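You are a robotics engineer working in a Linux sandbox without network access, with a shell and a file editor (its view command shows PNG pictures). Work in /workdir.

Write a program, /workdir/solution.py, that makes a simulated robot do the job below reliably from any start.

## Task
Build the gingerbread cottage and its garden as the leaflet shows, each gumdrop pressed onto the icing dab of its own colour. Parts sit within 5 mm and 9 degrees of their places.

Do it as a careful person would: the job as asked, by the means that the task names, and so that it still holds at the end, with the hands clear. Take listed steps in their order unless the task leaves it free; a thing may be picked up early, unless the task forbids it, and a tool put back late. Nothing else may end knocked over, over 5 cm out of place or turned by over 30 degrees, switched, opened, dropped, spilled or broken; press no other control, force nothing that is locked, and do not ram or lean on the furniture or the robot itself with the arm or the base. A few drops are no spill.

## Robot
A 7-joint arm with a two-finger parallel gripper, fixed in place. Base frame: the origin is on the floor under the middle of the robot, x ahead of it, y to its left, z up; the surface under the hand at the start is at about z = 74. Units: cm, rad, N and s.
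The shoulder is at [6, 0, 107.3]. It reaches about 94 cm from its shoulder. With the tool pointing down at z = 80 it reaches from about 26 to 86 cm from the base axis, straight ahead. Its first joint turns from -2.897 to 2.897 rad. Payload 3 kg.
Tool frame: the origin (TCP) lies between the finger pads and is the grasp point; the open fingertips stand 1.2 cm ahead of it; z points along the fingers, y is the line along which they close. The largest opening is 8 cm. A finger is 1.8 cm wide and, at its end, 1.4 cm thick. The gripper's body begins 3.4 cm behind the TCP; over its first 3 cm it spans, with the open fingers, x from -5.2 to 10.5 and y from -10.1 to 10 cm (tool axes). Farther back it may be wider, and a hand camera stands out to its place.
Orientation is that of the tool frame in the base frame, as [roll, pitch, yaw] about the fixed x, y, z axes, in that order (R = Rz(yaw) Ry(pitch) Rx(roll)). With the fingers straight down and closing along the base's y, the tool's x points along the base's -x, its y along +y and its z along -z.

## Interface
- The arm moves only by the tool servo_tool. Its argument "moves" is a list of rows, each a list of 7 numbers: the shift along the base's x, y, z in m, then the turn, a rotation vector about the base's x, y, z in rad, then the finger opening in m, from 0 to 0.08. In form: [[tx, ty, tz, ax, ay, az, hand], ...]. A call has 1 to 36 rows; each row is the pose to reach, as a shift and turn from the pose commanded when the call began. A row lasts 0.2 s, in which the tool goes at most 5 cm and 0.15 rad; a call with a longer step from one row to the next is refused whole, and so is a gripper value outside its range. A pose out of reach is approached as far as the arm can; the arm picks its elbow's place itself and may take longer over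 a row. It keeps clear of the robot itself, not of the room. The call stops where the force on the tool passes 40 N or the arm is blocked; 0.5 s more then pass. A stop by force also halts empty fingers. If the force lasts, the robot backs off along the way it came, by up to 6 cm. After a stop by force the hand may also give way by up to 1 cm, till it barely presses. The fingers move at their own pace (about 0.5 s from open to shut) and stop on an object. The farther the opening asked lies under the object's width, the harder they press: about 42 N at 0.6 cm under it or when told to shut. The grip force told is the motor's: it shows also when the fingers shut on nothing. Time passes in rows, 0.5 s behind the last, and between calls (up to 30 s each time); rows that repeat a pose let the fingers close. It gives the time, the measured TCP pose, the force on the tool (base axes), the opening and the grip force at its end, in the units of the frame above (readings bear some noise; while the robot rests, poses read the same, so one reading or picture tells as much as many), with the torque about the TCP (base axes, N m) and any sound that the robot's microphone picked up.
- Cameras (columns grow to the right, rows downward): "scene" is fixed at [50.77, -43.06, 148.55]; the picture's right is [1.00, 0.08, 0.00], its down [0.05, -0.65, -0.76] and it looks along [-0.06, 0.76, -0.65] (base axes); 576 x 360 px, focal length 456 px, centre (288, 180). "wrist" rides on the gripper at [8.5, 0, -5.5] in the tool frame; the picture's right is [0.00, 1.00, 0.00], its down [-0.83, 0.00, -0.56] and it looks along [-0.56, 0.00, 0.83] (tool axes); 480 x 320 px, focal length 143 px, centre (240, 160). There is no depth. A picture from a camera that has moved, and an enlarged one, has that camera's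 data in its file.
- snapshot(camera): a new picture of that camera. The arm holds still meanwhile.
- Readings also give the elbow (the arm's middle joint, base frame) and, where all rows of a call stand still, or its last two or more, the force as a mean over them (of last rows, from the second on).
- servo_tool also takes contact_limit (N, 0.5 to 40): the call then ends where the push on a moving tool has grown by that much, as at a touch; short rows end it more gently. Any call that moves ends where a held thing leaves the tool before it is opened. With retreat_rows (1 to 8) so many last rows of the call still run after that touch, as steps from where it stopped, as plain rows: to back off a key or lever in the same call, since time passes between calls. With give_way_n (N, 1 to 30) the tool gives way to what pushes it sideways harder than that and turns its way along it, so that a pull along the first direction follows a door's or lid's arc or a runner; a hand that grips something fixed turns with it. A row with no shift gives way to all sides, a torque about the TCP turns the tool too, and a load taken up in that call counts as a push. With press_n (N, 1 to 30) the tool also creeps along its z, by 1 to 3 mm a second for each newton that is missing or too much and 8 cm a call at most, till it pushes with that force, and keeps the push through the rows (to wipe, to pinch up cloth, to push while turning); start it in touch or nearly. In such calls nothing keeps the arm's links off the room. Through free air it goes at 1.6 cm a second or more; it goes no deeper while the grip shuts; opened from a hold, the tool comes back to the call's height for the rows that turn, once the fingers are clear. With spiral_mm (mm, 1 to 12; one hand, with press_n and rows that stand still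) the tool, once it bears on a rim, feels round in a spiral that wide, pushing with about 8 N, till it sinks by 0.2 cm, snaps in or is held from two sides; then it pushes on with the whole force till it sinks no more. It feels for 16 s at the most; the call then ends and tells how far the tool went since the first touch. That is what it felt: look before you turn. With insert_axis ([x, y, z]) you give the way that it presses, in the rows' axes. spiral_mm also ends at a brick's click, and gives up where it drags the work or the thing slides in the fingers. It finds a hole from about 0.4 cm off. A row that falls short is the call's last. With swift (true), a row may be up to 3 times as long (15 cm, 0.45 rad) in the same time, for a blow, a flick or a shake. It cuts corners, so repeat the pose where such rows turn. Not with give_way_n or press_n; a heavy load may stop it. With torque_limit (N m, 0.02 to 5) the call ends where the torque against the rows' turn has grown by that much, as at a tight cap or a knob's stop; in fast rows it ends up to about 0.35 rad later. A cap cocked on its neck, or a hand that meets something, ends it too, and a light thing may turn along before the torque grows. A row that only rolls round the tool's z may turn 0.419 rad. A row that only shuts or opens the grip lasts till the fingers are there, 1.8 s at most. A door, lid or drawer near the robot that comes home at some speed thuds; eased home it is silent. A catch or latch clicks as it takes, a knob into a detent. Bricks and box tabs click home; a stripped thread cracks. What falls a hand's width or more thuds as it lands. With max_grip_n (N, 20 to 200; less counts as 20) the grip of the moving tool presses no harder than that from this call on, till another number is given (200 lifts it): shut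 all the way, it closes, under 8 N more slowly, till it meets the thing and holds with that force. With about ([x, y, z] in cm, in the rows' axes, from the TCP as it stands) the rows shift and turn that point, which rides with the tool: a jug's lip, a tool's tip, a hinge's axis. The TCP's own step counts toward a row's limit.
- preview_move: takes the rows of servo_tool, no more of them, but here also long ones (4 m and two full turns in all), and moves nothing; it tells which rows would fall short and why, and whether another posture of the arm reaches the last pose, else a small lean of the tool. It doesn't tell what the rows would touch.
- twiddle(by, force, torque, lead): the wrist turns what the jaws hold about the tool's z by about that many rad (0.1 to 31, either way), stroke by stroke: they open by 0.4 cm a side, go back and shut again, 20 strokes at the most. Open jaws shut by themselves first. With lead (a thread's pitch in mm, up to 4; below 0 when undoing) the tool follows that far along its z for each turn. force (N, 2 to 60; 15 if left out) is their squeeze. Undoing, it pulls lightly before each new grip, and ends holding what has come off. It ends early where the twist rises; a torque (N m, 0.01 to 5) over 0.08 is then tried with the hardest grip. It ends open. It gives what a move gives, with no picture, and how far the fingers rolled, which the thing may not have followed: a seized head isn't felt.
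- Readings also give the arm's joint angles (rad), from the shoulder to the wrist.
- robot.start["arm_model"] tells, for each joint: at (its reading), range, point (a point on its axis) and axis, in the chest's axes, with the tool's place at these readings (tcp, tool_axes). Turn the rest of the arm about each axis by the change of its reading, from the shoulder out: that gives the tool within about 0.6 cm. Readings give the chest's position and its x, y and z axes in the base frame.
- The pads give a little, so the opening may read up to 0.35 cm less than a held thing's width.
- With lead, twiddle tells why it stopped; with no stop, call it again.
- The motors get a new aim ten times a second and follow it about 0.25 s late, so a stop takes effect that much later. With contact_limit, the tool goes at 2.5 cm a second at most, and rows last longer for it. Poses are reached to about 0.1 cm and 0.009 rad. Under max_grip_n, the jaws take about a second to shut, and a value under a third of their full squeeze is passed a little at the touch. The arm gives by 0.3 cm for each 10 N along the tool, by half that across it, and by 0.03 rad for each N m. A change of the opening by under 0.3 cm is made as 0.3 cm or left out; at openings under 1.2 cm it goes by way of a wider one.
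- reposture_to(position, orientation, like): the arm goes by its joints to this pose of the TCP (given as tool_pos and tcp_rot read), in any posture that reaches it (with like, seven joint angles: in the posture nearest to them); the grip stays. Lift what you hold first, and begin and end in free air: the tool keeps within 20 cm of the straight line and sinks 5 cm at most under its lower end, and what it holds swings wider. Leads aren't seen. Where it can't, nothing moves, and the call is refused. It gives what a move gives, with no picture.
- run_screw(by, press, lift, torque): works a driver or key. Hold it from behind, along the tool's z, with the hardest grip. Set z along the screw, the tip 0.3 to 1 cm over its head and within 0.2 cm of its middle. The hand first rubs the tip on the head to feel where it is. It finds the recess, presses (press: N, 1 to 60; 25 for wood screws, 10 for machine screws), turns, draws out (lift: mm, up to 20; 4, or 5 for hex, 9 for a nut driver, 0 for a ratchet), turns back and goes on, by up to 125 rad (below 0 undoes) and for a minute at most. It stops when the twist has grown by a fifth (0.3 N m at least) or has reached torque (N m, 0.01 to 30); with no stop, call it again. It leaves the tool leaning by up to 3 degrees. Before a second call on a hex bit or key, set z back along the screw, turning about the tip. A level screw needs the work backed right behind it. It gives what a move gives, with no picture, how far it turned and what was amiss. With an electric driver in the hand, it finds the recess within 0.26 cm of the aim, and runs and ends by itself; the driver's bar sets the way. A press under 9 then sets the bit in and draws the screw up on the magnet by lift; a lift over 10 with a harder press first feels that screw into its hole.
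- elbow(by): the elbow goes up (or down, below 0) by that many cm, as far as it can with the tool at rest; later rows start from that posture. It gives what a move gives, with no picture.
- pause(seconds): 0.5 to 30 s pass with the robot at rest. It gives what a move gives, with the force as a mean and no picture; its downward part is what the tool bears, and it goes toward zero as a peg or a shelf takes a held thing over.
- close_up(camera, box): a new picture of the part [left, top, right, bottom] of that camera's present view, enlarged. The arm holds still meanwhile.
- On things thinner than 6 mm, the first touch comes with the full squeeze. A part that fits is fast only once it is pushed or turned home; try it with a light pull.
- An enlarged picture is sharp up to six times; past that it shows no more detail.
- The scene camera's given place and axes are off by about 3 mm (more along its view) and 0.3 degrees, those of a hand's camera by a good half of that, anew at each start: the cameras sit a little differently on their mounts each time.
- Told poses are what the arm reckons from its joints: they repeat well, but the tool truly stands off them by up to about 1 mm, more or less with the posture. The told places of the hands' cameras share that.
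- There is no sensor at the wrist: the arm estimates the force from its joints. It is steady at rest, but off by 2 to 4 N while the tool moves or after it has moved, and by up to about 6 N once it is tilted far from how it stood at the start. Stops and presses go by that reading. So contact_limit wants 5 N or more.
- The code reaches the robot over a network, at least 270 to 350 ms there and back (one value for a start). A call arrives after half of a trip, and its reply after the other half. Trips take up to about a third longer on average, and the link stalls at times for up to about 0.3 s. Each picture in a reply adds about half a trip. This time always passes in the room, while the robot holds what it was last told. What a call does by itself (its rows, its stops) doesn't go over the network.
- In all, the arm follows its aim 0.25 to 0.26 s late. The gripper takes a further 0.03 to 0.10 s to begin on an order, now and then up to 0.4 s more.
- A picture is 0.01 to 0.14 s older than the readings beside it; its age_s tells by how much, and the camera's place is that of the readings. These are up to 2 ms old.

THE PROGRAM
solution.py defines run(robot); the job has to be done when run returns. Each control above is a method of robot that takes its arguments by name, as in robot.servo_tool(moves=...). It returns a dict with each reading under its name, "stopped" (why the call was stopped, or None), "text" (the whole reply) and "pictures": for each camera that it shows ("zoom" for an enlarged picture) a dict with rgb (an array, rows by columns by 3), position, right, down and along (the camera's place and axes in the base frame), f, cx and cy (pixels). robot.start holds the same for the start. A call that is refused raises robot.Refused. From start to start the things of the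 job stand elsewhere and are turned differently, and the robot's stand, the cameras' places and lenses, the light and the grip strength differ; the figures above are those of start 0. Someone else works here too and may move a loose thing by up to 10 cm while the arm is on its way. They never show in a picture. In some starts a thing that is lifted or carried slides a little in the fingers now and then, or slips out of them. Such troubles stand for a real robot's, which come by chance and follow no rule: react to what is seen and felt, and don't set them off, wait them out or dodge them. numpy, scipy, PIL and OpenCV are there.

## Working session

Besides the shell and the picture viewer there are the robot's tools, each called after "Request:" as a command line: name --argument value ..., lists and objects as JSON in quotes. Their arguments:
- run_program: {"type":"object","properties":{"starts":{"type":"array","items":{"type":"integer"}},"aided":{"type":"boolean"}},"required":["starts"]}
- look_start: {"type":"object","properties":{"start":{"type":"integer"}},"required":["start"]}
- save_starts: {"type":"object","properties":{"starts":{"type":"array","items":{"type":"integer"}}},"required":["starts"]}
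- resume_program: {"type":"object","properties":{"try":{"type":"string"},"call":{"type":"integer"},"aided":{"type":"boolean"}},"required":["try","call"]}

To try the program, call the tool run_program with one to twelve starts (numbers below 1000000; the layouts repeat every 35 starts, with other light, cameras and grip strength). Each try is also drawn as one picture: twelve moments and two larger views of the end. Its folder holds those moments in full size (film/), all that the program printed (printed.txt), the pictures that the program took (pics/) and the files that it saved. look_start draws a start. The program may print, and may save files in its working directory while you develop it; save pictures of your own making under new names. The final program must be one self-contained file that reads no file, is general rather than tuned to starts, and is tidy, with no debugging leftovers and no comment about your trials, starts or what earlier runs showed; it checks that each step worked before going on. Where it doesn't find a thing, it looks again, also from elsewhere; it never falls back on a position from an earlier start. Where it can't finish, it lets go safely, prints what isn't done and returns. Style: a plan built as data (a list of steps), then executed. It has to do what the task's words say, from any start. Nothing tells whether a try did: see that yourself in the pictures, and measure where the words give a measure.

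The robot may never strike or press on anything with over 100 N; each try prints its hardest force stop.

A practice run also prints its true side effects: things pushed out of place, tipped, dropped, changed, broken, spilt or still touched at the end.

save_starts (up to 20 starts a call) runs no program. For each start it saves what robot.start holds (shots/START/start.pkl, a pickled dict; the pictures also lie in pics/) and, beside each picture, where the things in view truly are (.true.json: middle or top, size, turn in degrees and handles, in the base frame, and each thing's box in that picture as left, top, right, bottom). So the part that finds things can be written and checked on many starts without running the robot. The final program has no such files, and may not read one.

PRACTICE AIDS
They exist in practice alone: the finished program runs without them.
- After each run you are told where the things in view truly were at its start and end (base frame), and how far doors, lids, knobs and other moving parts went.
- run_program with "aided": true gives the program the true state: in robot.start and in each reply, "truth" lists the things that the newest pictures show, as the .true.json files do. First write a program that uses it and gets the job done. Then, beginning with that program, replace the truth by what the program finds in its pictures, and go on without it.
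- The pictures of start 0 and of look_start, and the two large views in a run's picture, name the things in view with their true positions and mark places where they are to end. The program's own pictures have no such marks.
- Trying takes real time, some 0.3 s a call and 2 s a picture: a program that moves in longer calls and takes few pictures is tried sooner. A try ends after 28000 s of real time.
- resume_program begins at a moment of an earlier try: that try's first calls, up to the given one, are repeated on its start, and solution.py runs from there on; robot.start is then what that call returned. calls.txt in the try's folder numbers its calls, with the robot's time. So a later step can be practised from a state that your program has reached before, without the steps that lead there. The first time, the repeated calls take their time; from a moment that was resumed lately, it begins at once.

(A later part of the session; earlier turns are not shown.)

```bash
cd /workdir; cat src/c_view.py
```

```text
# ------------------------------------------------------------------ pictures

# log(red / green), log(blue / green), their spread, least and most brightness, all against the board's white
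COLOURS = {
    "table": (0.07, -0.34, 0.06, 0.3, 2), "tray": (-0.42, 0.24, 0.2, 0.2, 2), "white": (0, 0, 0.06, 0.55, 2),
    "paper": (0.02, -0.09, 0.06, 0.45, 2), "dark": (-0.09, 0.05, 0.14, 0, 0.38), "biscuit": (0.48, -0.47, 0.11, 0.12, 2),
    "pink": (0.45, 0.19, 0.11, 0.3, 2), "wafer": (0.24, -0.5, 0.06, 0.3, 2), "fir": (-0.5, -0.48, 0.15, 0.08, 2),
    "red": (1.1, 0.0, 0.25, 0.2, 2), "yellow": (0.18, -1.25, 0.25, 0.3, 2), "green": (-0.75, -0.64, 0.2, 0.2, 2),
    "purple": (0.53, 0.68, 0.2, 0.15, 2),
}
MOUNT = shift(8.5, 0, -5.56) @ rot(y=-0.597) @ rot(z=np.pi / 2)


def strangeness(rgb, colour):
    """How many spreads the white-balanced pixels lie from the colour."""
    red, blue, spread, least, most = COLOURS[colour]
    logs = np.log(rgb + 0.01)
    bright = rgb.max(-1)
    hue = np.hypot(logs[..., 0] - logs[..., 1] - red, (logs[..., 2] - logs[..., 1] - blue) / 1.3) / spread
    return np.hypot(hue, np.maximum(np.maximum(least - bright, bright - most), 0) / 0.06)


def likeness(rgb, colour):
    return 1 / (1 + (strangeness(rgb, colour) / 1.7) ** 4)


class View:
    """One picture of the wrist camera, white-balanced, with the camera's corrected pose."""

    def __init__(self, picture, white, amend, gap):
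        self.told = shift(*picture["position"])
        axes = np.array([picture[key] for key in ("right", "down", "along")]).T
        self.told[:3, :3] = Rotation.from_matrix(axes).as_matrix()
        self.f, self.centre = picture["f"], np.array([picture["cx"], picture["cy"]]) - 0.5
        self.rgb = (np.asarray(picture["rgb"]) / white).astype(np.float32)
        self.T = self.told @ amend
        self.tool = self.told @ inv(MOUNT)
        boxes = hand_boxes(gap)[:9] + [-0.15, 0.15, -0.05, 0.05, -0.1, 0.15]
        self.hand = [block("white", *box).placed(self.tool) for box in boxes]

    @property
    def eye(self):
        return self.T[:3, 3]

    def project(self, points):
        local = apply(inv(self.T), points)
        return self.centre + self.f * local[..., :2] / np.maximum(local[..., 2:], 0.05)

    def sample(self, pixels):
        pixels = pixels.astype(np.float32)
        return cv2.remap(self.rgb, pixels[..., 0], pixels[..., 1], cv2.INTER_LINEAR, borderValue=(1, 0, 1))

    def shows(self, points, blockers=(), border=5):
        pixels = self.project(points)
        seen = ((pixels > border) & (pixels < np.array(self.rgb.shape[1::-1]) - border)).all(1)
        for prism in [*blockers, *self.hand]:
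            seen[seen] = ~prism.hides(self.eye, points[seen])
        return seen

    def top_view(self, centre, half, scale):
        """The level plane through centre as this picture shows it: rows along y, columns along x."""
        steps = (np.arange(2 * half + 1) - half) / scale
        return self.sample(self.project(centre + np.dstack([*np.meshgrid(steps, steps), np.zeros((len(steps),) * 2)])))


def stencil(prisms, eye, centre, half, scale):
    """Which prism, counted from 1, the top view round centre would show at each pixel."""
    labels = np.zeros((2 * half + 1,) * 2, np.uint8)
    floor = prisms[0].rings[..., 2].max()
    for label, prism in enumerate(prisms, 1):
        rings = prism.rings.copy()
        if label > 1:
            rings[..., 2] = np.maximum(rings[..., 2], floor)
        flat = eye + (rings - eye) * ((centre[2] - eye[2]) / np.minimum(rings[..., 2:] - eye[2], -1))
        low, high = np.round(((flat - centre)[..., :2] * scale + half) * 16).astype(np.int32)
        for polygon in (low, high, *np.stack([low, high, np.roll(high, -1, 0), np.roll(low, -1, 0)], 1)):
            cv2.fillPoly(labels, [polygon], label, shift=4)
    return labels


def match(view, prisms, near, radius, yaws, scale, taken):
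    """The best score, and its pose, of the prisms' coloured silhouette over places round near and the yaws."""
    corners = np.concatenate([prism.rings.reshape(-1, 3) for prism in prisms])
    centre = near + UP * prisms[0].rings[..., 2].max()
    slant = np.linalg.norm((view.eye - near)[:2]) / (view.eye[2] - near[2])
    size = 1.25 * np.linalg.norm(corners[:, :2], axis=1).max() + np.ptp(corners[:, 2]) * min(slant, 1.5) + 1.5
    half, span = int(size * scale), int(np.ceil(radius * scale))
    top = view.top_view(centre, half + span, scale)
    colours = np.array([""] + [prism.colour for prism in prisms])
    maps = {colour: likeness(top, colour) for colour in set(colours[1:])}
    ground = np.maximum(likeness(top, "table"), likeness(top, "tray")) - maps[colours[1]]
    steps = (np.arange(2 * span + 1) - span) / scale
    places = near[:2] + np.dstack(np.meshgrid(steps, steps))
    barred = np.zeros(places.shape[:2], bool)
    for T, extent in taken:
        barred |= (np.abs((places - T[:2, 3]) @ rot(z=yaw_of(T))[:2, :2]) < extent).all(2)
    best = (-1.0, shift(*near))
    for yaw in yaws:
        labels = stencil([prism.placed(shift(*near) @ rot(z=yaw)) for prism in prisms], view.eye, centre, half, scale)
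        away = cv2.distanceTransform((labels == 0).astype(np.uint8), cv2.DIST_L2, 3)
        ring = ((away > 0) & (away <= max(0.7 * scale, 2))).astype(np.float32)
        masks = {colour: (colours[labels] == colour).astype(np.float32) for colour in maps}
        weights = {colour: mask.sum() ** 0.3 for colour, mask in masks.items() if mask.any()}
        body = sum(cv2.matchTemplate(maps[colour], masks[colour] * (weight / masks[colour].sum()), cv2.TM_CCORR)
                   for colour, weight in weights.items()) / sum(weights.values())
        scores = body * (1 + cv2.matchTemplate(ground, ring / ring.sum(), cv2.TM_CCORR)) / 2
        scores[barred] = -1
        where = np.unravel_index(scores.argmax(), scores.shape)
        if scores[where] > best[0]:
            best = (float(scores[where]), shift(*places[where], near[2]) @ rot(z=yaw))
    return best


def search(view, prisms, near, radius, yaws, scale, taken=()):
    """Looks for a thing that stands within radius of near, but not in the `taken` rectangles (pose, half size)."""
    score, T = match(view, prisms, near, radius, yaws, scale, taken)
    if np.linalg.norm(T[:3, 3] - near) > 3:
        score, T = match(view, prisms, T[:3, 3], 4, yaws, scale, taken)
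    fine = yaw_of(T) + np.arange(-3, 4) * 0.035 if len(yaws) > 1 else yaws
    return match(view, prisms, T[:3, 3], 1.2, fine, 2 * scale, taken)


def trace(view, shape, T, reach, blockers):
    """For the marks in view: their points, their normals in the picture and up to three edges found along those."""
    points, along, first, second = (shape.marks @ T[:3, :3].T).transpose(1, 0, 2)
    points = points + T[:3, 3]
    sight = unit(view.eye - points)
    facing = np.sort([(first * sight).sum(1), (second * sight).sum(1)], 0)
    outline = facing[0] <= 0
    crease = (facing[0] > 0.2) & ((first * second).sum(1) < 0.6)
    keep = (facing[1] > 0) & (outline | crease) & (np.abs((along * sight).sum(1)) < 0.995)
    outward = unit(first + second)
    keep[keep] = view.shows((points + 0.06 * outward + 0.05 * sight)[keep], [*shape.placed(T), *blockers])
    if not keep.any():
        return None
    points, along, outward, outline, colours = (a[keep] for a in (points, along, outward, outline, shape.colours))
    pixels = view.project(points)
    tangent = unit(view.project(points + 0.01 * along) - pixels)
    normal = tangent[:, ::-1] * [1, -1]
    normal *= np.sign(((view.project(points + 0.01 * outward) - pixels) * normal).sum(1))[:, None]
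    zoom = view.f / apply(inv(view.T), points)[:, 2]
    limit = np.clip(reach * zoom, 2.0, 45)
    steps = np.arange(-np.ceil(limit.max()) - 4, np.ceil(limit.max()) + 4.1, 0.5)
    lines = pixels[:, None] + steps[:, None] * normal[:, None]
    profile = sum(view.sample(lines + side * tangent[:, None]) for side in (-1.2, 0, 1.2)) / 3
    smooth = ndimage.gaussian_filter1d(profile, 1.5, axis=1)
    slope = np.linalg.norm(ndimage.gaussian_filter1d(profile, 1.8, axis=1, order=1), axis=2)
    strange = np.zeros_like(slope)
    for colour in set(colours):
        strange[colours == colour] = strangeness(smooth[colours == colour], colour)
    light = smooth.mean(2)
    inside, outside = np.roll(strange, 5, 1), np.roll(strange, -5, 1)
    drop = np.where((colours == "white")[:, None], (np.roll(light, 4, 1) - np.roll(light, -4, 1)) * 25, outside - inside)
    suits = np.where(outline[:, None], np.clip(drop / 2, 0, 1), 0.5 * (outside < 2.2)) * (inside < 2.6)
    peak = (slope > np.roll(slope, 1, 1)) & (slope >= np.roll(slope, -1, 1)) & (np.abs(steps) <= limit[:, None])
    merit = peak * suits * np.clip(slope / 0.03 - 0.2, 0, 1) ** 0.5 * (1 + np.minimum(slope, 0.1) * 5) / 1.5
    rows, picks = np.arange(len(points))[:, None], np.clip(np.argsort(-merit, 1)[:, :3], 1, len(steps) - 2)
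    a, b, c = (slope[rows, picks + k] for k in (-1, 0, 1))
    offsets = steps[picks] + 0.5 * np.clip(0.5 * (a - c) / (a - 2 * b + c - 1e-9), -1, 1)
    return dict(points=shape.marks[keep, 0], normal=normal, zoom=zoom, noise=np.hypot(0.35, 0.015 * zoom), outline=outline,
                merit=merit[rows, picks], found=(pixels * normal).sum(1)[:, None] + offsets)


def misfit(view, sighting, T, tolerance, swell=0.0):
    """Each mark's distance from the likeliest edge, in units of its noise, and the weight that it earns."""
    noise = sighting["noise"][:, None]
    expected = (view.project(apply(T, sighting["points"])) * sighting["normal"]).sum(1)[:, None]
    gaps = expected + swell * noise * sighting["outline"][:, None] - sighting["found"]
    weights = sighting["merit"] / (1 + (gaps / np.hypot(1.5 * noise, tolerance * sighting["zoom"][:, None])) ** 2) ** 2
    rows, picks = np.arange(len(gaps)), weights.argmax(1)
    return (gaps / noise)[rows, picks], weights[rows, picks]


def adjust(views, shape, place, slack, reach, blockers=()):
    """Fits numbers, expected within slack of zero, so that the shape's edges meet those in the pictures.

    place(numbers, view) gives the shape's pose for a view. Blur may swell the outline a little in each picture.
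    Returns the numbers and the share of the outline that was found.
    """
    count = len(slack)
    slack = np.r_[slack, np.ones(len(views))]
    numbers = np.zeros(len(slack))
    for scope in (reach, reach / 2, min(reach / 4, 0.1)):
        sightings = [(k, view, trace(view, shape, place(numbers[:count], view), scope, blockers))
                     for k, view in enumerate(views, count)]
        sightings = [entry for entry in sightings if entry[2]]
        for tolerance in scope * np.array([0.8, 0.5, 0.3, 0.15, 0.1]):
            normal, pull = np.eye(len(slack)), -numbers / slack
            for k, view, sighting in sightings:
                gaps, weights = misfit(view, sighting, place(numbers[:count], view), tolerance, numbers[k])
                tries = numbers[:count] + 1e-3 * np.r_[np.zeros((1, count)), np.diag(slack[:count])]
                pixels = np.array([view.project(apply(place(row, view), sighting["points"])) for row in tries])
                slopes = np.zeros((len(gaps), len(slack)))
                slopes[:, :count] = (((pixels[1:] - pixels[0]) * sighting["normal"]).sum(2) * 1e3 / sighting["noise"]).T
                slopes[:, k] = sighting["outline"]
                weights = weights * min(1, 40 / len(gaps)) / (1 + (tolerance / 0.06) ** 2)
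                normal += slopes.T @ (slopes * weights[:, None])
                pull -= slopes.T @ (gaps * weights)
            numbers = numbers + slack * np.linalg.solve(normal, pull)
    hits = []
    for k, view, sighting in sightings:
        gaps, weights = misfit(view, sighting, place(numbers[:count], view), 0.03, numbers[k])
        hits += list(((np.abs(gaps) < 3.5) & (weights > 0.01))[sighting["outline"]])
    return numbers[:count], sum(hits) / max(len(hits), 12)


def fit(views, shape, T, slack, reach, blockers=()):
    """The shape's pose near T; slack is how far it may be shifted along and turned about its own axes."""
    numbers, share = adjust(views, shape, lambda x, view: T @ pose(x[:3], x[3:]), slack, reach, blockers)
    return T @ pose(numbers[:3], numbers[3:]), share


class Camera:
    """The wrist camera. Every picture also tells the arm where its commanded pose really lies."""

    def __init__(self, arm):
        self.arm = arm
        self.white = np.array([200.0, 200.0, 195.0])
        self.amend = np.eye(4)
        self.lens = View(arm.robot.start["pictures"]["wrist"], self.white, self.amend, arm.gap)

    def shoot(self, points):
        """A picture that is enlarged to just hold the points."""
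        size = np.array(self.lens.rgb.shape[1::-1], float)
        self.lens.T = self.arm.aim @ MOUNT
        pixels = np.clip(self.lens.project(points), 0, size)
        half = size * np.clip(1.12 * (np.ptp(pixels, axis=0) / size).max(), 1 / 6, 1) / 2
        middle = np.clip((pixels.min(0) + pixels.max(0)) / 2, half, size - half)
        reply = self.arm.robot.close_up(camera="wrist", box=[float(v) for v in (*middle - half, *middle + half)])
        view = View(reply["pictures"]["zoom"], self.white, self.amend, self.arm.gap)
        self.arm.rebase(view.tool)
        return view

    def calibrate(self):
        """Finds how the camera sits on its mount from where it sees the finger pads."""
        gap = self.arm.jaws(3.0)
        view = self.shoot(apply(self.arm.aim, 1.2 * pads(gap).cloud))
        view.hand = view.hand[2:]
        numbers, share = adjust([view], pads(gap), lambda x, _: view.told @ inv(pose(x[:3], x[3:])) @ inv(MOUNT),
                                [0.15] * 3 + [0.002] * 3, 0.4)
        if share > 0.5:
            self.amend = pose(numbers[:3], numbers[3:])
        return share > 0.5
```

```bash
cd /workdir; cat src/d_scene.py src/e_plan.py
```

```text
# ------------------------------------------------------------------ what is where

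FULL_TURN = np.arange(45) * 2 * np.pi / 45
# how a thing is searched for: its yaws, pixels per cm, and the slack of its fit (shifts and turns, in its own axes)
SEARCH = {
    "board": (FULL_TURN, 1.6, [0.5, 0.5, 0.1, 0.002, 0.002, 0.04]),
    "rack": (FULL_TURN, 2.0, [0.5, 0.5, 0.05, 0.002, 0.002, 0.04]),
    "roof": (FULL_TURN[:23], 3.0, [0.5, 0.5, 0.1, 0.01, 0.01, 0.05]),
    "wafer": (FULL_TURN[:23], 3.5, [0.5, 0.5, 0.4, 0.001, 0.05, 0.05]),
    "gumdrop": ([0.0], 5.0, [0.5, 0.5, 0.3, 0.001, 0.001, 0.001]),
}


class Thing:
    """A thing with its pose, which rides with its carrier: the rack that it stands in, or the board."""

    def __init__(self, name, carrier=None, local=None):
        self.name, self.kind, self.shape = name, name.split()[-1], SHAPES[name]
        self.carrier, self.local = carrier, local

    @property
    def T(self):
        if self.carrier is None:
            return self.local
        return None if self.carrier.T is None else self.carrier.T @ self.local

    @T.setter
    def T(self, T):
        self.local = T if self.carrier is None else inv(self.carrier.T) @ T

    @property
    def cloud(self):
        return apply(self.T, self.shape.cloud)


def box_round(point, half, height=0.0):
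    return point + np.array(list(itertools.product((-half, half), (-half, half), (-height, height))))


def clearance(tool, boxes, cloud):
    """How far each of the boxes, given in the tool's frame, is from the cloud and the table."""
    local = apply(inv(tool), cloud)
    local = local[((local > boxes[:, 0::2].min(0) - 3) & (local < boxes[:, 1::2].max(0) + 3)).all(1), None]
    beyond = np.maximum(boxes[:, 0::2] - local, local - boxes[:, 1::2])
    distance = np.linalg.norm(np.maximum(beyond, 0), axis=2) + np.minimum(beyond.max(2), 0)
    lowest = np.minimum(boxes[:, 0::2] * tool[2, :3], boxes[:, 1::2] * tool[2, :3]).sum(1) + tool[2, 3]
    return np.minimum(distance.min(0, initial=3.0), lowest - TABLE)


class Scene:
    """Knows the things on the table, finds them and moves the hand about between them."""

    def __init__(self, robot):
        self.arm = Arm(robot)
        self.camera = Camera(self.arm)
        self.board, self.leaflet = Thing("board"), Thing("leaflet")
        self.things = [self.board, self.leaflet]
        for name, content in RACKS.items():
            rack = Thing(name)
            self.things += [rack] + [Thing(part, rack, shift(0, y, 0.8)) for part, y in content]
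        self.things += [Thing(name) for name in ("roof", "roof", "wafer", *(colour + " gumdrop" for colour in DABS))]
        self.held, self.hold = None, np.eye(4)

    def others(self, *without):
        return [thing for thing in self.things if thing.T is not None and thing is not self.held and thing not in without]

    def obstacles(self, *without):
        return np.concatenate([np.zeros((0, 3))] + [thing.cloud for thing in self.others(*without)])

    def blockers(self, thing):
        """The prisms that may hide a part of the thing from the camera."""
        near = self.arm.aim[:3, 3] if thing is self.held else thing.T[:3, 3]
        prisms = [prism for other in self.others(thing) if np.linalg.norm((other.T[:3, 3] - near)[:2]) < 28
                  for prism in other.shape.placed(other.T)[:1 if other is self.board else None]]
        if self.held not in (None, thing):
            prisms += self.held.shape.placed(self.arm.aim @ self.hold)
        return prisms

    def boxes(self):
        """The hand with what it holds."""
        boxes = hand_boxes(self.arm.gap)
        if self.held:
            cloud = apply(self.hold, self.held.shape.cloud)
            boxes = np.r_[boxes, [np.c_[cloud.min(0), cloud.max(0)].ravel()]]
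        return boxes

    def route(self, goal):
        """Poses up, across and down to the goal, high enough to pass over everything and within reach."""
        arm, cloud, boxes, routes = self.arm, self.obstacles(), self.boxes(), []
        for rise, inward in itertools.product(np.arange(0, 27, 2), (0, 4, 9)):
            start, end = (shift(z=max(arm.aim[2, 3], goal[2, 3]) + rise - T[2, 3]) @ T for T in (arm.aim, goal))
            way = arm.arc(start, end, inward)
            if rise > 25 or all(clearance(T, boxes, cloud).min() > 2.5 for T in [start, *way]):
                routes.append(arm.line(arm.aim, start, 2.5) + [start] + way + arm.line(end, goal, 2.5))
                if all(arm.solve(T) is not None for T in way[1:-1:2]):
                    return routes[-1]
                if len(routes) == 3:
                    break
        return routes[0]

    def travel(self, goal):
        for _ in range(2):
            stop = self.arm.follow(self.route(goal))
            if stop != "fell short":
                break
        if stop:
            raise Trouble(f"the arm was stopped on its way ({stop})")

    def viewpoints(self, point, height):
        """Poses from which the camera looks down on the point, the handiest first, each from another side."""
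        arm, cloud, boxes, found = self.arm, self.obstacles(), self.boxes(), []
        for side in np.arange(4) * np.pi / 2:
            heading = arm.azimuth(point) + side
            for tilt, slant, extra in ((-0.3, 0, 0), (-0.3, 0, 6), (0, 0.3, 0), (0.2, 0.5, 0), (-0.6, -0.3, 0), (0, 0.4, 8)):
                eye = point + (height + extra) * (UP - np.tan(slant) * rot(z=heading)[:3, 0])
                T = shift(*eye) @ hand_down(heading, tilt) @ shift(*-MOUNT[:3, 3])
                q = arm.solve(T)
                if q is not None and q[3] > 1.0 and clearance(T, boxes, cloud).min() > 2.5:
                    found.append((abs(q[6] - arm.joints[6]) + 5 * abs(slant) + 0.1 * extra, T))
                    break
        return [T for _, T in sorted(found, key=lambda pair: pair[0])]

    def spot(self, thing, view, near, radius):
        """Searches the picture for the thing, with all that it carries. Returns a score and the pose."""
        yaws, scale, _ = SEARCH[thing.kind]
        prisms = thing.shape.prisms + [prism for other in self.things if other.carrier is thing
                                       for prism in other.shape.placed(other.local)]
        taken = [(other.T, other.shape.high[:2] + min(thing.shape.high[:2]) / 2) for other in self.others(thing)
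                 if other.kind in ("board", "rack") or other.name == thing.name]
        return search(view, prisms, np.r_[near[:2], TABLE + 2 * (thing is self.board)], radius, yaws, scale, taken)

    def refit(self, thing, views, reach, slack=None):
        """Fits the thing's pose to the pictures. Returns whether it is there."""
        slack = SEARCH[thing.kind][2] if slack is None else slack
        T, share = fit(views, thing.shape, thing.T, slack, reach, self.blockers(thing))
        self.note("refit", thing.name, share, (inv(thing.T) @ T)[:3, 3], rotvec(inv(thing.T) @ T))
        if share > 0.5:
            thing.T = T
        return share > 0.5

    def sweep(self, azimuth, offsets):
        """Pictures from high up, at these angles round the shoulder."""
        for offset in offsets:
            point = self.arm.polar(azimuth + offset, 60, TABLE)
            self.travel(shift(*point + 42 * UP) @ hand_down(azimuth + offset + np.pi / 2, -0.3) @ shift(*-MOUNT[:3, 3]))
            yield self.camera.shoot(apply(shift(*point) @ rot(z=azimuth + offset), box_round(0, 1) * [32, 20, 0]))

    def survey(self):
        """Finds the board, where the fixed camera points or else anywhere in reach, and then all the rest."""
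        arm, fixed = self.arm, self.arm.robot.start["pictures"]["scene"]
        focus = np.array(fixed["position"]) + np.array(fixed["along"]) * (TABLE - fixed["position"][2]) / fixed["along"][2]
        arm.move(shift(z=max(0, TABLE + 32 - arm.aim[2, 3])) @ arm.aim)
        for view in self.sweep(arm.azimuth(focus), (0, -0.4, 0.4, 0.8, -0.8, -1.2)):
            score, T = self.spot(self.board, view, view.eye, 26)
            if score > 0.33:
                self.board.T = T
                if self.refit(self.board, [view], 1.0):
                    break
        else:
            raise Trouble("the cake board isn't in sight")
        icing = apply(self.board.T, np.mgrid[-13:13.1, -10:10.1, 0:1].reshape(3, -1).T)
        self.camera.white = self.camera.white * np.median(view.sample(view.project(icing)[None])[0], 0)
        calibrated, views = self.camera.calibrate(), []
        for view in self.sweep(arm.azimuth(self.board.T[:3, 3]), (-0.7, -0.35, 0, 0.35, 0.7)):
            views.append(view)
            calibrated = calibrated or self.camera.calibrate()
        self.find_leaflet()
        for thing in self.things[2:]:
            if thing.carrier is None:
                score, T = max((self.spot(thing, view, view.eye, 32) for view in views), key=lambda pair: pair[0])
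                thing.T = T if score > 0.4 else None
                self.note("survey", thing.name, score, T[:3, 3])

    def find_leaflet(self):
        """The leaflet stands behind the board and is only in the way; its foot tells where."""
        arm, middle = self.arm, self.board.T[:3, 3]
        azimuth = arm.azimuth(middle)
        near = arm.polar(azimuth, arm.radius(middle) + 24, TABLE)
        self.travel(shift(*arm.polar(azimuth, arm.radius(middle) - 5, TABLE + 36)) @ hand_down(azimuth, -0.1))
        view = self.camera.shoot(box_round(near, 34))
        foot = Prism("paper", rectangle(-21, 21, 0, 4), -0.3, 0, self.leaflet.shape.prisms[0].frame)
        score, T = search(view, [foot], near, 12, azimuth - np.pi / 2 + np.arange(-5, 6) * 0.14, 1.5)
        self.note("leaflet", score, T[:3, 3], self.camera.white, self.camera.amend[:3, 3])
        if score > 0.25:
            self.leaflet.T = T
            self.refit(self.leaflet, [view], 2.0, [2, 2, 0.05, 0.003, 0.003, 0.1])

    def locate(self, thing):
        """Finds a thing on the table afresh: where it last was, from two sides, then all over. Returns the picture."""
        for wide in (False, True):
            if wide:
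                views = self.sweep(self.arm.azimuth(self.board.T[:3, 3]), (0.9, 0.55, 0.2, -0.15, -0.5, -0.85))
                score, T = max((self.spot(thing, view, view.eye, 34) for view in views), key=lambda pair: pair[0])
                thing.T = T if score > 0.3 else None
            if thing.T is None:
                continue
            near, size = thing.T[:3, 3], max(thing.shape.high[:2])
            for viewpoint in self.viewpoints(near, 22 + size)[:2]:
                self.travel(viewpoint)
                view = self.camera.shoot(box_round(near, 8 + size / 2))
                score, T = self.spot(thing, view, near, 12)
                self.note("spot", thing.name, score, T[:3, 3] - near)
                if score > 0.4:
                    thing.T = T
                    if self.refit(thing, [view], 0.7):
                        return view
        raise Trouble(f"the {thing.name} isn't in sight")


# ------------------------------------------------------------------ the plan

Grip = namedtuple("Grip", "holds opening squeeze width turns")
Way = namedtuple("Way", "entry stages corner press")
Step = namedtuple("Step", "part goal way")

LEANS = np.arange(-5, 6) * 0.15


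def holds(xs, zs, headings=(np.pi,), tilts=LEANS, rolls=(0,), cost=0.0):
    """Poses of the tool in a part's axes, with the pads' middle at x, z; the first of each is the best liked."""
    return [(cost + 0.05 * abs(x - xs[0]) + 0.3 * abs(z - zs[0]) + 2 * abs(roll),
             shift(x, 0, z) @ hand_down(heading, tilt) @ rot(x=roll) @ shift(z=-0.3))
            for x, z, heading, tilt, roll in itertools.product(xs, zs, headings, tilts, rolls)]


def by_faces(xs, zs, opening=1.5):
    return Grip(holds(xs, zs, (np.pi, 0)), opening, 0.46, 0.6, 2)


# opening and squeeze: what the jaws are asked for; width: of the part between them; turns: ways round that it is the same
GRIPS = {
    "wall": by_faces([0], [6.45, 6.75]),
    "window gable": by_faces([0], [9.25]),
    "doorway gable": by_faces([0], [9.25]),
    "door": by_faces([0, 0.6, -0.6], [4.6, 4.9, 5.2], 1.3),
    "forked tree": by_faces([0], [7.5, 7.8]),
    "pointed tree": by_faces([0], [8.2]),
    "fence": by_faces([0, 2.1, -2.1, 2.7, -2.7], [3.6, 3.95]),
    "roof": Grip(holds([0], [1.85], tilts=LEANS + 0.05) + holds([0], [1.85], tilts=LEANS - 0.05)
                 + holds([0], [2.0], (np.pi / 2,), cost=0.3), 2.5, 1.44, 1.66, 2),
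    "wafer": Grip(holds([0, 2.5, -2.5, 4.5, -4.5], [1.3, 1.5], rolls=(0, 0.13, -0.13, 0.24, -0.24)), 2.4, 1.2, 1.4, 2),
    **{colour + " gumdrop": Grip(holds([0], [1.42, 1.65]), 3.2, 1.75, 2.0, 24) for colour in DABS},
}


def into_slot(shape):
    """One corner of the foot enters first and then guides the rest of it."""
    reach = np.abs(shape.cloud[shape.cloud[:, 2] < 0.1, 0]).max()
    slant = max(0.08, 0.28 / reach)

    def corner(inward, height, tilt):
        return shift(reach - inward, 0, height) @ rot(y=tilt) @ shift(-reach)

    level = [corner(0.03, 0.6, slant), corner(-0.04, 0.6, slant / 2), corner(-0.04, 0.6, 0), np.eye(4)]
    return Way(corner(0.3, 1.35, slant), [[corner(0.3, 0.6, slant)], level], np.array([reach, 0, 0]), 0)


def over_notches(depth):
    return lambda shape: Way(shift(z=depth + 0.6), [[shift(z=depth / 2), np.eye(4)]], None, 0)


def onto_rests(shape):
    return Way(shift(z=1.5), [[np.eye(4)]], None, 0)


def onto_icing(shape):
    return Way(shift(z=1.2), [[np.eye(4)]], None, 9)


def slot(index):
    x, y, half_x, half_y = SLOTS[index]
    return shift(x, y, -1.0) @ rot(z=np.pi / 2 * (half_y > half_x))


def roof(side):
    """A panel on the gables' slopes, a hair above them and short of the stops at the eaves."""
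    return HOUSE @ rot(z=side) @ shift(6.56, 0, 4.48) @ rot(y=np.radians(40)) @ shift(-4.25, 0, 0.08)


HOUSE = shift(-4.5, 3.5)
PLAN = [
    Step("wall", slot(0), into_slot),
    Step("wall", slot(1), into_slot),
    Step("window gable", HOUSE @ shift(y=4.8), over_notches(5.9)),
    Step("doorway gable", HOUSE @ shift(y=-4.8), over_notches(5.9)),
    Step("door", slot(2), into_slot),
    Step("roof", roof(0), onto_rests),
    Step("roof", roof(np.pi), onto_rests),
    Step("wafer", HOUSE @ shift(z=10.15) @ rot(z=np.pi / 2), onto_rests),
    Step("forked tree", slot(3), into_slot),
    Step("pointed tree", slot(3) @ shift(z=1.0) @ rot(z=np.pi / 2), over_notches(7.0)),
    Step("fence", slot(4), into_slot),
    Step("fence", slot(5), into_slot),
    *(Step(colour + " gumdrop", shift(*DABS[colour], 0.3), onto_icing) for colour in ("red", "yellow", "green", "purple")),
]
```

```bash
cd /workdir; cat src/f_build.py; cat dev/main.py dev/sum.py dev/rp.py dev/v1.py dev/p1.py
```

```text
# ------------------------------------------------------------------ building

NUDGES = (0, 0, 0.04, -0.04, 0.02, -0.02, 0.08, -0.08, 0.06, -0.06)


def distance(shape, A, B):
    """How far the shape's farthest-moved point lies apart between two poses."""
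    return np.linalg.norm(apply(A, shape.cloud) - apply(B, shape.cloud), axis=1).max()


def upright(T):
    return shift(*T[:3, 3]) @ rot(z=yaw_of(T))


def ways_round(thing):
    turns = GRIPS[thing.name].turns
    return [rot(z=2 * np.pi * k / turns) for k in range(turns)]


def awkwardness(tools, boxes, cloud):
    """What speaks against coming down to these poses of the hand: its lean and all that is near it."""
    tools = [shift(z=7) @ tools[0], shift(z=3) @ tools[0], *tools]
    room = np.min([clearance(T, boxes, cloud) for T in tools], 0)
    fingers, body = room[:8].min(), room[8:].min()
    return lean(tools[-1]) ** 2 + 3 * max(0, 0.5 - fingers) ** 2 + 2 * max(0, 1 - body) ** 2 + 5 * (body < 0.25)


class Builder(Scene):
    """Carries out the steps of the plan."""

    def choose(self, thing, step, failed):
        """The hold, and the ways round of the part and of its place, that suit both taking and placing it best."""
        grip, way = GRIPS[thing.name], step.way(thing.shape)
        boxes, body = hand_boxes(grip.opening), np.c_[thing.shape.low, thing.shape.high].reshape(1, 6)
        starts = [(upright(thing.T) if thing.carrier else thing.T) @ turn for turn in ways_round(thing)]
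        goals = [self.board.T @ step.goal @ turn for turn in ways_round(thing)]
        cloud = self.obstacles(thing)
        at_start, at_goal = (cloud[np.linalg.norm((cloud - T[:3, 3])[:, :2], axis=1) < 24] for T in (starts[0], goals[0]))
        built = [other for other in self.others(thing) if other.carrier is self.board]
        crowding = [20 * max(0, 0.4 - min([clearance(goal @ way.entry, body, other.cloud)[0] for other in built], default=1))
                    for goal in goals]
        prisms = [prism for other in built for prism in other.shape.placed(other.T)]

        def taking(k, G):
            tool = starts[k] @ G
            return awkwardness([tool], boxes, at_start) + sum(abs(tool[:3, 1] @ T[:3, 1]) > 0.9 for T in failed), [tool]

        def placing(k, G):
            entry = goals[k] @ way.entry
            cost = awkwardness([entry @ G, goals[k] @ G], boxes, at_goal) + crowding[k]
            if way.corner is not None:
                eye, corner = (entry @ G @ MOUNT)[:3, 3], apply(entry, [way.corner * 1.05])
                cost += 0.5 * any(prism.hides(eye, corner)[0] for prism in prisms + thing.shape.placed(entry))
            return cost, [entry @ G, goals[k] @ G]

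        def cheapest(rate, G, limit):
            for (cost, tools), k in sorted(((rate(k, G), k) for k in range(grip.turns)), key=lambda option: option[0][0]):
                if cost < limit and all(self.arm.solve(shift(z=rise) @ T) is not None for T in tools for rise in (0, 9)):
                    return cost, k
            return np.inf, 0

        best = (12.0, None, 0, 0)
        for cost, G in sorted(grip.holds, key=lambda hold: hold[0] + lean(hold[1]) ** 2):
            if cost + lean(G) ** 2 < best[0]:
                take, start = cheapest(taking, G, best[0] - cost)
                place, goal = cheapest(placing, G, best[0] - cost - take) if take < np.inf else (np.inf, 0)
                if place < np.inf:
                    best = (cost + take + place, G, start, goal)
        cost, G, start, goal = best
        if G is None:
            raise Trouble(f"the {thing.name} can't be reached")
        self.note("choose", thing.name, cost, G[:3, 3], lean(G), G[0, 0])
        return G, ways_round(thing)[start], step.goal @ ways_round(thing)[goal]

    def note(self, *a):
        pass

    def take(self, thing, step, failed):
        """Finds the part, grips and lifts it. Returns its place on the board, the way round that suits the grip."""
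        arm, grip = self.arm, GRIPS[thing.name]
        overview = self.locate(thing.carrier or thing)
        G, turn, goal = self.choose(thing, step, failed)
        thing.T = thing.T @ turn
        stance = upright if thing.carrier else np.array
        self.travel(shift(z=3.5) @ stance(thing.T) @ G)
        if thing.carrier:
            arm.jaws(0.0)
        arm.jaws(grip.opening)
        view = self.camera.shoot(thing.cloud)
        if not (self.refit(thing, [view], 0.7, [0.4, 0.2, 0.05, 0.03, 0.004, 0.02]) if thing.carrier
                else self.refit(thing, [view], 0.6) and self.refit(thing, [overview, view], 0.4)):
            raise Trouble(f"the {thing.name} has been moved")
        tool = stance(thing.T) @ G
        mouth = shift(*(thing.T @ G - tool)[:3, 3]) @ tool
        arm.move(shift(z=3) @ mouth, shift(z=2) @ mouth, step=1.5)
        failed.append(tool)
        if arm.move(mouth, tool, step=0.6, contact_limit=8):
            arm.move(shift(z=4) @ arm.aim, step=1.5)
            raise Trouble(f"the fingers met something beside the {thing.name}")
        if abs(arm.jaws(grip.squeeze) - grip.width) > 0.105 + 0.05 * grip.width:
            self.let_go(grip)
            raise Trouble(f"the fingers missed the {thing.name}")
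        self.note("gripped", arm.gap, arm.reply["finger_force"])
        self.held, self.hold, self.gripped = thing, inv(G), inv(G)
        rise = arm.move(shift(z=0.5) @ arm.aim, shift(z=3.5) @ arm.aim, step=1.0)
        self.check_grip()
        return goal

    def check_grip(self):
        grip = GRIPS[self.held.name]
        if self.arm.gap < (grip.squeeze + grip.width) / 2 - 0.01:
            raise Trouble(f"the {self.held.name} has slipped out of the fingers")

    def let_go(self, grip):
        self.arm.jaws(grip.opening)
        self.held = None
        self.arm.move(shift(z=0.6) @ self.arm.aim, shift(z=4) @ self.arm.aim, step=1.2)

    def sight(self, goal, corner, reach):
        """Measures the board and the part in the fingers together. Returns the part's pose on the board."""
        self.check_grip()
        thing, T = self.held, self.arm.aim @ self.hold
        views = [self.camera.shoot(np.r_[apply(T, thing.shape.cloud), box_round((self.board.T @ goal)[:3, 3], 9)])]
        if corner is not None:
            views.append(self.camera.shoot(box_round(apply(T, corner), 1.5)))
        seen = self.refit(self.board, views, reach, np.array([1, 1, 0.4, 0.005, 0.005, 0.05]) * reach / 2)
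        blockers = self.blockers(thing)

        def measure(hold, slack):
            numbers, share = adjust(views, thing.shape, lambda x, view: view.tool @ pose(x[:3], x[3:]) @ hold, slack, 0.6, blockers)
            return share, pose(numbers[:3], numbers[3:]) @ hold

        share, hold = measure(self.gripped, [0.12, 0.02, 0.08, 0.004, 0.008, 0.004])
        self.note("sight", seen, share, (hold @ inv(self.gripped))[:3, 3], rotvec(hold @ inv(self.gripped)), distance(thing.shape, hold, self.gripped))
        if share < 0.75 or distance(thing.shape, hold, self.gripped) > 0.25:
            for turn in (0, 0.12, -0.12, 0.25, -0.25, 0.4, -0.4):
                other = measure(rot(y=turn) @ self.gripped, [0.4, 0.03, 0.4, 0.004, 0.08, 0.004])
                if other[0] > share + (0.08 if turn else -0.02):
                    share, hold = other
                if share > 0.85:
                    break
            self.note("slid", share, (hold @ inv(self.gripped))[:3, 3], rotvec(hold @ inv(self.gripped)))
            self.gripped = hold
        self.hold = hold
        return inv(self.board.T) @ views[0].tool @ hold

    def reach_for(self, T):
        """The tool's pose that brings the held part to the pose T on the board."""
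        return self.board.T @ T @ inv(self.hold)

    def seat(self, goal, way):
        """Lines the held part up over its place and brings it in stage by stage, anew wherever it doesn't follow."""
        arm, shape = self.arm, self.held.shape
        self.travel(self.reach_for(shift(z=3) @ goal @ way.entry))
        self.sight(goal, None, 0.7)
        for nudge in NUDGES:
            aim = goal @ shift(y=nudge)
            for _ in range(3):
                arm.move(self.reach_for(shift(z=0.6) @ aim @ way.entry), step=1.0)
                arm.move(self.reach_for(aim @ way.entry), step=0.3)
                T = self.sight(goal, way.corner, 0.25)
                self.note("entry", nudge, (inv(aim @ way.entry) @ T)[:3, 3], distance(shape, T, aim @ way.entry))
                if distance(shape, T, aim @ way.entry) < 0.2:
                    break
            for stage, poses in [(stage, [self.reach_for(aim @ P) for P in stage for _ in range(2)]) for stage in way.stages]:
                stop = arm.move(*poses, step=0.4, contact_limit=9)
                T = self.sight(goal, None, 0.25)
                off = distance(shape, T, aim @ stage[-1])
                self.note("stage", stop, off, (inv(aim @ stage[-1]) @ T)[:3, 3], arm.force)
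                if off > (0.45 if stage is way.stages[-1] else 0.25):
                    break
            else:
                return
            arm.move(shift(z=max(0.3, (aim @ way.entry)[2, 3] + 0.5 - T[2, 3])) @ arm.aim, step=0.6)
        raise Trouble(f"the {self.held.name} doesn't go into its place")

    def press(self, force):
        """Pushes the held part down until the hand feels the force."""
        arm = self.arm
        start, idle = arm.aim, arm.force[2]
        for depth in np.arange(0.3, 0.91, 0.15):
            arm.move(shift(z=-depth) @ start, shift(z=-depth) @ start, step=0.15)
            self.note("press", depth, arm.force)
            if arm.force[2] - min(idle, 1) > force:
                arm.move(shift(z=0.25) @ arm.aim)
                return
        raise Trouble(f"the {self.held.name} couldn't be pressed on")

    def inspect(self, thing, goal):
        """Whether the part that has been let go sits in its place."""
        thing.carrier, thing.local = self.board, goal
        view = self.camera.shoot(np.r_[thing.cloud, box_round(thing.T[:3, 3], 5)])
        T, share = fit([view], thing.shape, thing.T, [0.2, 0.2, 0.15, 0.03, 0.03, 0.03], 0.6, self.blockers(thing))
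        error = inv(thing.T) @ T
        self.note("inspect", share, error[:3, 3], rotvec(error))
        return share > 0.4 and np.linalg.norm(apply(error, thing.shape.middle) - thing.shape.middle) < 0.45

    def do(self, step):
        thing = next(thing for thing in self.things if thing.name == step.part and thing.carrier is not self.board)
        way, failed = step.way(thing.shape), []
        for attempt in range(4):
            try:
                goal = self.take(thing, step, failed)
                break
            except Trouble as trouble:
                self.note("trouble", trouble)
                self.held = None
                if attempt == 3:
                    raise
        self.seat(goal, way)
        if way.press:
            self.press(way.press)
        self.let_go(GRIPS[thing.name])
        self.inspect(thing, goal)


def run(robot):
    builder = Builder(robot)
    builder.survey()
    for step in PLAN:
        builder.do(step)

# ---- dev hook
import pickle, traceback, copy, time as _time
_LOG=open('log.txt','w')
def _f(x):
    if isinstance(x,(np.ndarray,np.floating,float)): return str(np.round(x,3).tolist()).replace(', ',' ')
    return str(x)
class Spy:
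    def __init__(s,r): s._r=r; s.start=r.start; s.Refused=r.Refused; s.n=0; s.now=r.start.get('truth',[]); s.rec=[('start',{},s.slim(r.start))]
    def slim(s,rep):
        rep=dict(rep); rep['pictures']={k:{a:b for a,b in p.items() if a!='rgb'} for k,p in rep.get('pictures',{}).items()}; return rep
    def __getattr__(s,k):
        f=getattr(s._r,k)
        def g(**kw):
            rep=f(**kw); s.n+=1; s.rec.append((k,kw,s.slim(rep)))
            if rep.get('truth'): s.now=rep['truth']
            for l in rep['text'].split('\n'):
                if 'heard' in l: log('SOUND',l[-100:])
            if rep.get('stopped'): log('STOP',str(rep['stopped'])[:100],rep['contact_force'])
            return rep
        return g
SPY=None
def log(*a): _LOG.write(f'{SPY.n if SPY else 0} '+' '.join(_f(x) for x in a)+'\n'); _LOG.flush()
Builder.note=lambda self,*a: log(*a)
Scene.note=lambda self,*a: log(*a)
_do=Builder.do
def _do2(self,step):
    log('=== STEP',step.part,'clock',self.arm.reply['clock'])
    SPY.states[SPY.n]=(PLAN_INDEX(step),[(t.name,None if t.carrier is None else self.things.index(t.carrier),t.local) for t in self.things],self.camera.white,self.camera.amend,self.arm.aim,self.arm.opening)
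    return _do(self,step)
PLAN_INDEX=lambda step:[k for k,s in enumerate(PLAN) if s is step][0]
Builder.do=_do2
_run=run
def run(robot):
    global SPY
    SPY=Spy(robot); SPY.states={}
    try: _run(SPY)
    except Exception: log('EXC',traceback.format_exc()[-900:])
    finally:
        log('END clock',SPY.rec[-1][2].get('clock')); pickle.dump((SPY.rec,SPY.states),open('rec.pkl','wb')); pickle.dump(SPY.shots,open('shots.pkl','wb'))
_init=Builder.__init__
def _init2(self,robot):
    _init(self,robot); SPY.b=self; SPY.shots={}
Builder.__init__=_init2
_shoot=Camera.shoot
def _shoot2(self,points):
    v=_shoot(self,points); b=SPY.b
    SPY.shots[SPY.n]=([(t.name,None if t.carrier is None else b.things.index(t.carrier),t.local) for t in b.things],None if b.held is None else b.things.index(b.held),b.hold,self.white,self.amend,b.arm.aim,b.arm.gap)
    return v
Camera.shoot=_shoot2
import sys,glob,re
for d in sorted(glob.glob(f'/workdir/runs/{sys.argv[1]}*')):
    o=d.split('/')[-1]+':'; 
    for l in open(d+'/log.txt'):
        w=l.split()
        if len(w)<2 or not w[0].isdigit(): continue
        n=w[0]
        if w[1]=='===': o+=f' |{n} '+''.join(x[:4] for x in w[3:w.index('clock')][:1])+' '
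        elif w[1]=='stage': o+=('s' if w[2]=='None' else 'S')
        elif w[1]=='entry': o+='e'
        elif w[1]=='slid': o+='~'
        elif w[1]=='sight' and w[2]=='False': o+='B'
        elif w[1]=='inspect':
            v=[float(x) for x in re.findall(r'-?\d+\.?\d*(?:e-?\d+)?',l)[1:]]
            if v[0]<.7 or max(map(abs,v[1:4]))>.25 or max(map(abs,v[4:7]))>.05: o+=f'({v[0]:.1f} {v[1]:.1f} {v[2]:.1f} {v[3]:.1f} r{max(map(abs,v[4:7])):.2f})'
        elif w[1]=='trouble': o+=f'<{n} '+' '.join(w[2:])[:60]+'>'
        elif w[1]=='SOUND': o+=f'<{n} SOUND {l.strip()[-30:]}>'
        elif w[1]=='STOP': o+=f'<{n} STOP>'
        elif w[1]=='EXC': o+=' EXC '+[x for x in open(d+'/log.txt').read().split('EXC')[1].split('\n') if x.strip()][-2][-80:]
        elif w[1]=='END': o+=f' END {n}'
    p=open(d+'/printed.txt').read().strip()
    print(o+('\n   PRINTED: '+p[-300:] if p else ''))
from lib import *
import json, os
def load(run):
    d=glob.glob(f'/workdir/runs/{run}*')[0]; rec,states=pickle.load(open(d+'/rec.pkl','rb'))
    return d,rec,states
def reply(d,rec,n):
    rep=dict(rec[n][2])
    if n==0: rep['pictures']={k:dict(p,rgb=np.array(Image.open(f'{d}/pics/000_{k}.png').convert('RGB'))) for k,p in rep['pictures'].items()}
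    elif rec[n][0]=='close_up':
        f=sorted(glob.glob(d+'/pics/*_zoom.png'),key=lambda f:int(os.path.basename(f).split('_')[0]))[sum(x[0]=='close_up' for x in rec[:n])]
        rep['pictures']={'zoom':dict(rep['pictures']['zoom'],rgb=np.array(Image.open(f).convert('RGB')))}
    return rep
class Diverged(Exception): pass
class Replay:
    Refused=ValueError
    def __init__(s,run,n=0): s.d,s.rec,s.states=load(run); s.n=n; s.start=reply(s.d,s.rec,0)
    def __getattr__(s,k):
        def g(**kw):
            s.n+=1
            if s.n>=len(s.rec) or s.rec[s.n][0]!=k: raise Diverged(s.n)
            return reply(s.d,s.rec,s.n)
        return g
def _f(x):
    if isinstance(x,(np.ndarray,np.floating,float)): return str(np.round(x,3).tolist()).replace(', ',' ')
    return str(x)
def builder(run,n,quiet=False):
    """Builder at the step that began at or before call n"""
    r=Replay(run); n0=max(k for k in r.states if k<=n); r.n=n0; b=Builder(r)
    idx,things,b.camera.white,b.camera.amend,aim,b.arm.opening=r.states[n0]
    for t,(nm_,c,l) in zip(b.things,things): t.carrier=None if c is None else b.things[c]; t.local=l
    b.arm.read([x for x in r.rec[:n0+1] if x[0]!='close_up'][-1][2]); b.arm.aim=aim
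    b.note=(lambda *a:None) if quiet else lambda *a:print(r.n,*map(_f,a))
    return b,r,PLAN[idx]
_C={}
def at(run,n,quiet=True):
    """Builder in the state just after picture n, and that view"""
    if run not in _C: r=Replay(run); _C[run]=(r,pickle.load(open(r.d+'/shots.pkl','rb')))
    r,shots=_C[run]; b=Builder(r); things,held,b.hold,b.camera.white,b.camera.amend,b.arm.aim,gap=shots[n]; r.n=n
    for t,(nm_,c,l) in zip(b.things,things): t.carrier=None if c is None else b.things[c]; t.local=l
    b.held=None if held is None else b.things[held]; b.arm.read([x for x in r.rec[:n+1] if 'joint angles' in x[2]][-1][2]); b.arm.gap=gap
    b.note=(lambda *a:None) if quiet else lambda *a:print(r.n,*map(_f,a))
    return b,View(reply(r.d,r.rec,n)['pictures']['zoom'],b.camera.white,b.camera.amend,gap)
def shots(run):
    d=glob.glob(f'/workdir/runs/{run}*')[0]; return pickle.load(open(d+'/shots.pkl','rb'))
from rp import *
def show(run,ns,cols=4,scale=.8,k=1):
    S=shots(run); ims=[]; tags=[]
    for n in ns:
        nx=min([m for m in S if m>n] or [n]); b,v=at(run,n); b2,_=at(run,nx); items=[]
        if b.held:
            i=b.things.index(b.held); same=b2.held is not None and b2.things.index(b2.held)==i
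            items.append((b.held.shape,v.tool@(b2.hold if same else b.hold),b.blockers(b.held)))
        items.append((b.board.shape,b2.board.T,b.blockers(b.board)))
        for t in b2.things[2:]:
            if t is not b2.held and t.T is not None and not(b.held and b.things.index(b.held)==b2.things.index(t)) and np.linalg.norm((t.T-v.tool)[:2,3])<4 and t.kind!='rack': items.append((t.shape,t.T,b2.blockers(t)))
        ims.append(overlay(v,items,k) if OV else np.clip(v.rgb*200,0,255).astype(np.uint8)); tags.append(n)
    sheet(ims,cols,tags,scale)
OV=True
if __name__=='__main__':
    run=sys.argv[1]; a=sys.argv[2:]
    if 'raw' in a: OV=False; a.remove('raw')
    S=sorted(shots(run)); ns=[]
    for x in a:
        if '-' in x: lo,hi=map(int,x.split('-')); ns+=[n for n in S if lo<=n<=hi]
        else: ns.append(int(x))
    show(run,ns,cols=min(4,len(ns)) if len(ns)>4 else 2,scale=.75 if len(ns)>4 else 1.3)
from lib import *
import time, json
os=__import__('os'); os.chdir('/workdir')
from o3 import tr
class R0: pass
def scene(s):
    r=R0(); r.start=pickle.load(open(f'/workdir/shots/{s}/start.pkl','rb')); b=Builder(r); T=tr(s)
    b.board.T=tpose([t for t in T if 'board' in t['name']][0])
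    for rack in [t for t in b.things if t.kind=='rack']:
        names=[n for n,y in RACKS[rack.name]]; L=[t for t in T if nm(t) in names]
        c=np.mean([t['centre'] for t in L],0); F=shift(c[0],c[1],74)@rot(z=np.radians(L[0]['yaw']))
        k=[t for t in L if nm(t) in('doorway gable','forked tree')][0]; y=dict(RACKS[rack.name])[nm(k)]
        if apply(inv(F),k['centre'])[1]*y<0: F=F@rot(z=np.pi)
        rack.T=F
    used=[]
    for th in b.things:
        if th.kind in('roof','wafer','gumdrop'):
            L=[t for t in T if nm(t)==th.name and t not in used]
            if L: th.T=tpose(L[0]); used.append(L[0])
            else: th.T=shift(*b.arm.polar(b.arm.azimuth(b.board.T[:3,3])-.8,60,74))
    az=b.arm.azimuth(b.board.T[:3,3]); u=np.array([np.cos(az),np.sin(az),0]); far=(b.board.cloud@u).max()
    p=b.board.T[:3,3]+u*(far-b.board.T[:3,3]@u+3); b.leaflet.T=shift(p[0],p[1],74)@rot(z=az-np.pi/2)
    v=View(r.start['pictures']['scene'],np.array([200,200,195.]),np.eye(4),8); v.hand=[]
    icing=apply(b.board.T, np.mgrid[-13:13.1, -10:10.1, 0:1].reshape(3, -1).T); w=np.array([200,200,195.])*np.median(v.sample(v.project(icing)[None])[0],0)
    v=View(r.start['pictures']['scene'],w,np.eye(4),8); v.hand=[]
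    foot = Prism("paper", rectangle(-21, 21, 0, 4), -0.3, 0, b.leaflet.shape.prisms[0].frame)
    sc,F=search(v,[foot],b.arm.polar(az,b.arm.radius(b.board.T[:3,3])+24,74),12,az-np.pi/2+np.arange(-5,6)*.14,1.5)
    F,q=fit([v],b.leaflet.shape,F,[2,2,.05,.003,.003,.1],2); b.lq=q
    if q>.5: b.leaflet.T=F
    return b
if __name__=='__main__':
  for s in map(int,sys.argv[1:]):
    b=scene(s); o=f'{s}({b.lq:.1f}):'
    for step in PLAN:
        th=next(t for t in b.things if t.name==step.part and t.carrier is not b.board); t0=time.time()
        try: G,turn,goal=b.choose(th,step,[])
        except Trouble as e: o+=f' {e} r={b.arm.radius(th.T[:3,3]):.0f} rel={np.degrees(wrap(yaw_of(th.T)-b.arm.azimuth(th.T[:3,3]))):.0f}'; th.carrier,th.local=b.board,step.goal; continue
        way=step.way(th.shape); bx=hand_boxes(GRIPS[th.name].opening); cl=b.obstacles(th)
        c1=clearance(th.T@turn@G,bx,cl); c2=np.min([clearance(b.board.T@goal@P@G,bx,cl) for P in (way.entry,np.eye(4))],0)
        tl=np.arccos(-G[2,2]*.99999)*np.sign(G[2,0])
        if (min(c1[8:].min(),c2[8:].min())<.6 or min(c1[:8].min(),c2[:8].min())<0): o+=f' {th.name[:5]}[{tl:.2f}{"" if G[0,0]>0 else "far"} {c1[:8].min():.1f}/{c1[8:].min():.1f} {c2[:8].min():.1f}/{c2[8:].min():.1f}'+(f' x{G[0,3]:.1f}' if th.name in('fence','door') else '')+(f' t{time.time()-t0:.0f}' if time.time()-t0>8 else '')+']'
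        th.carrier,th.local=b.board,goal
    print(o,flush=True)
```

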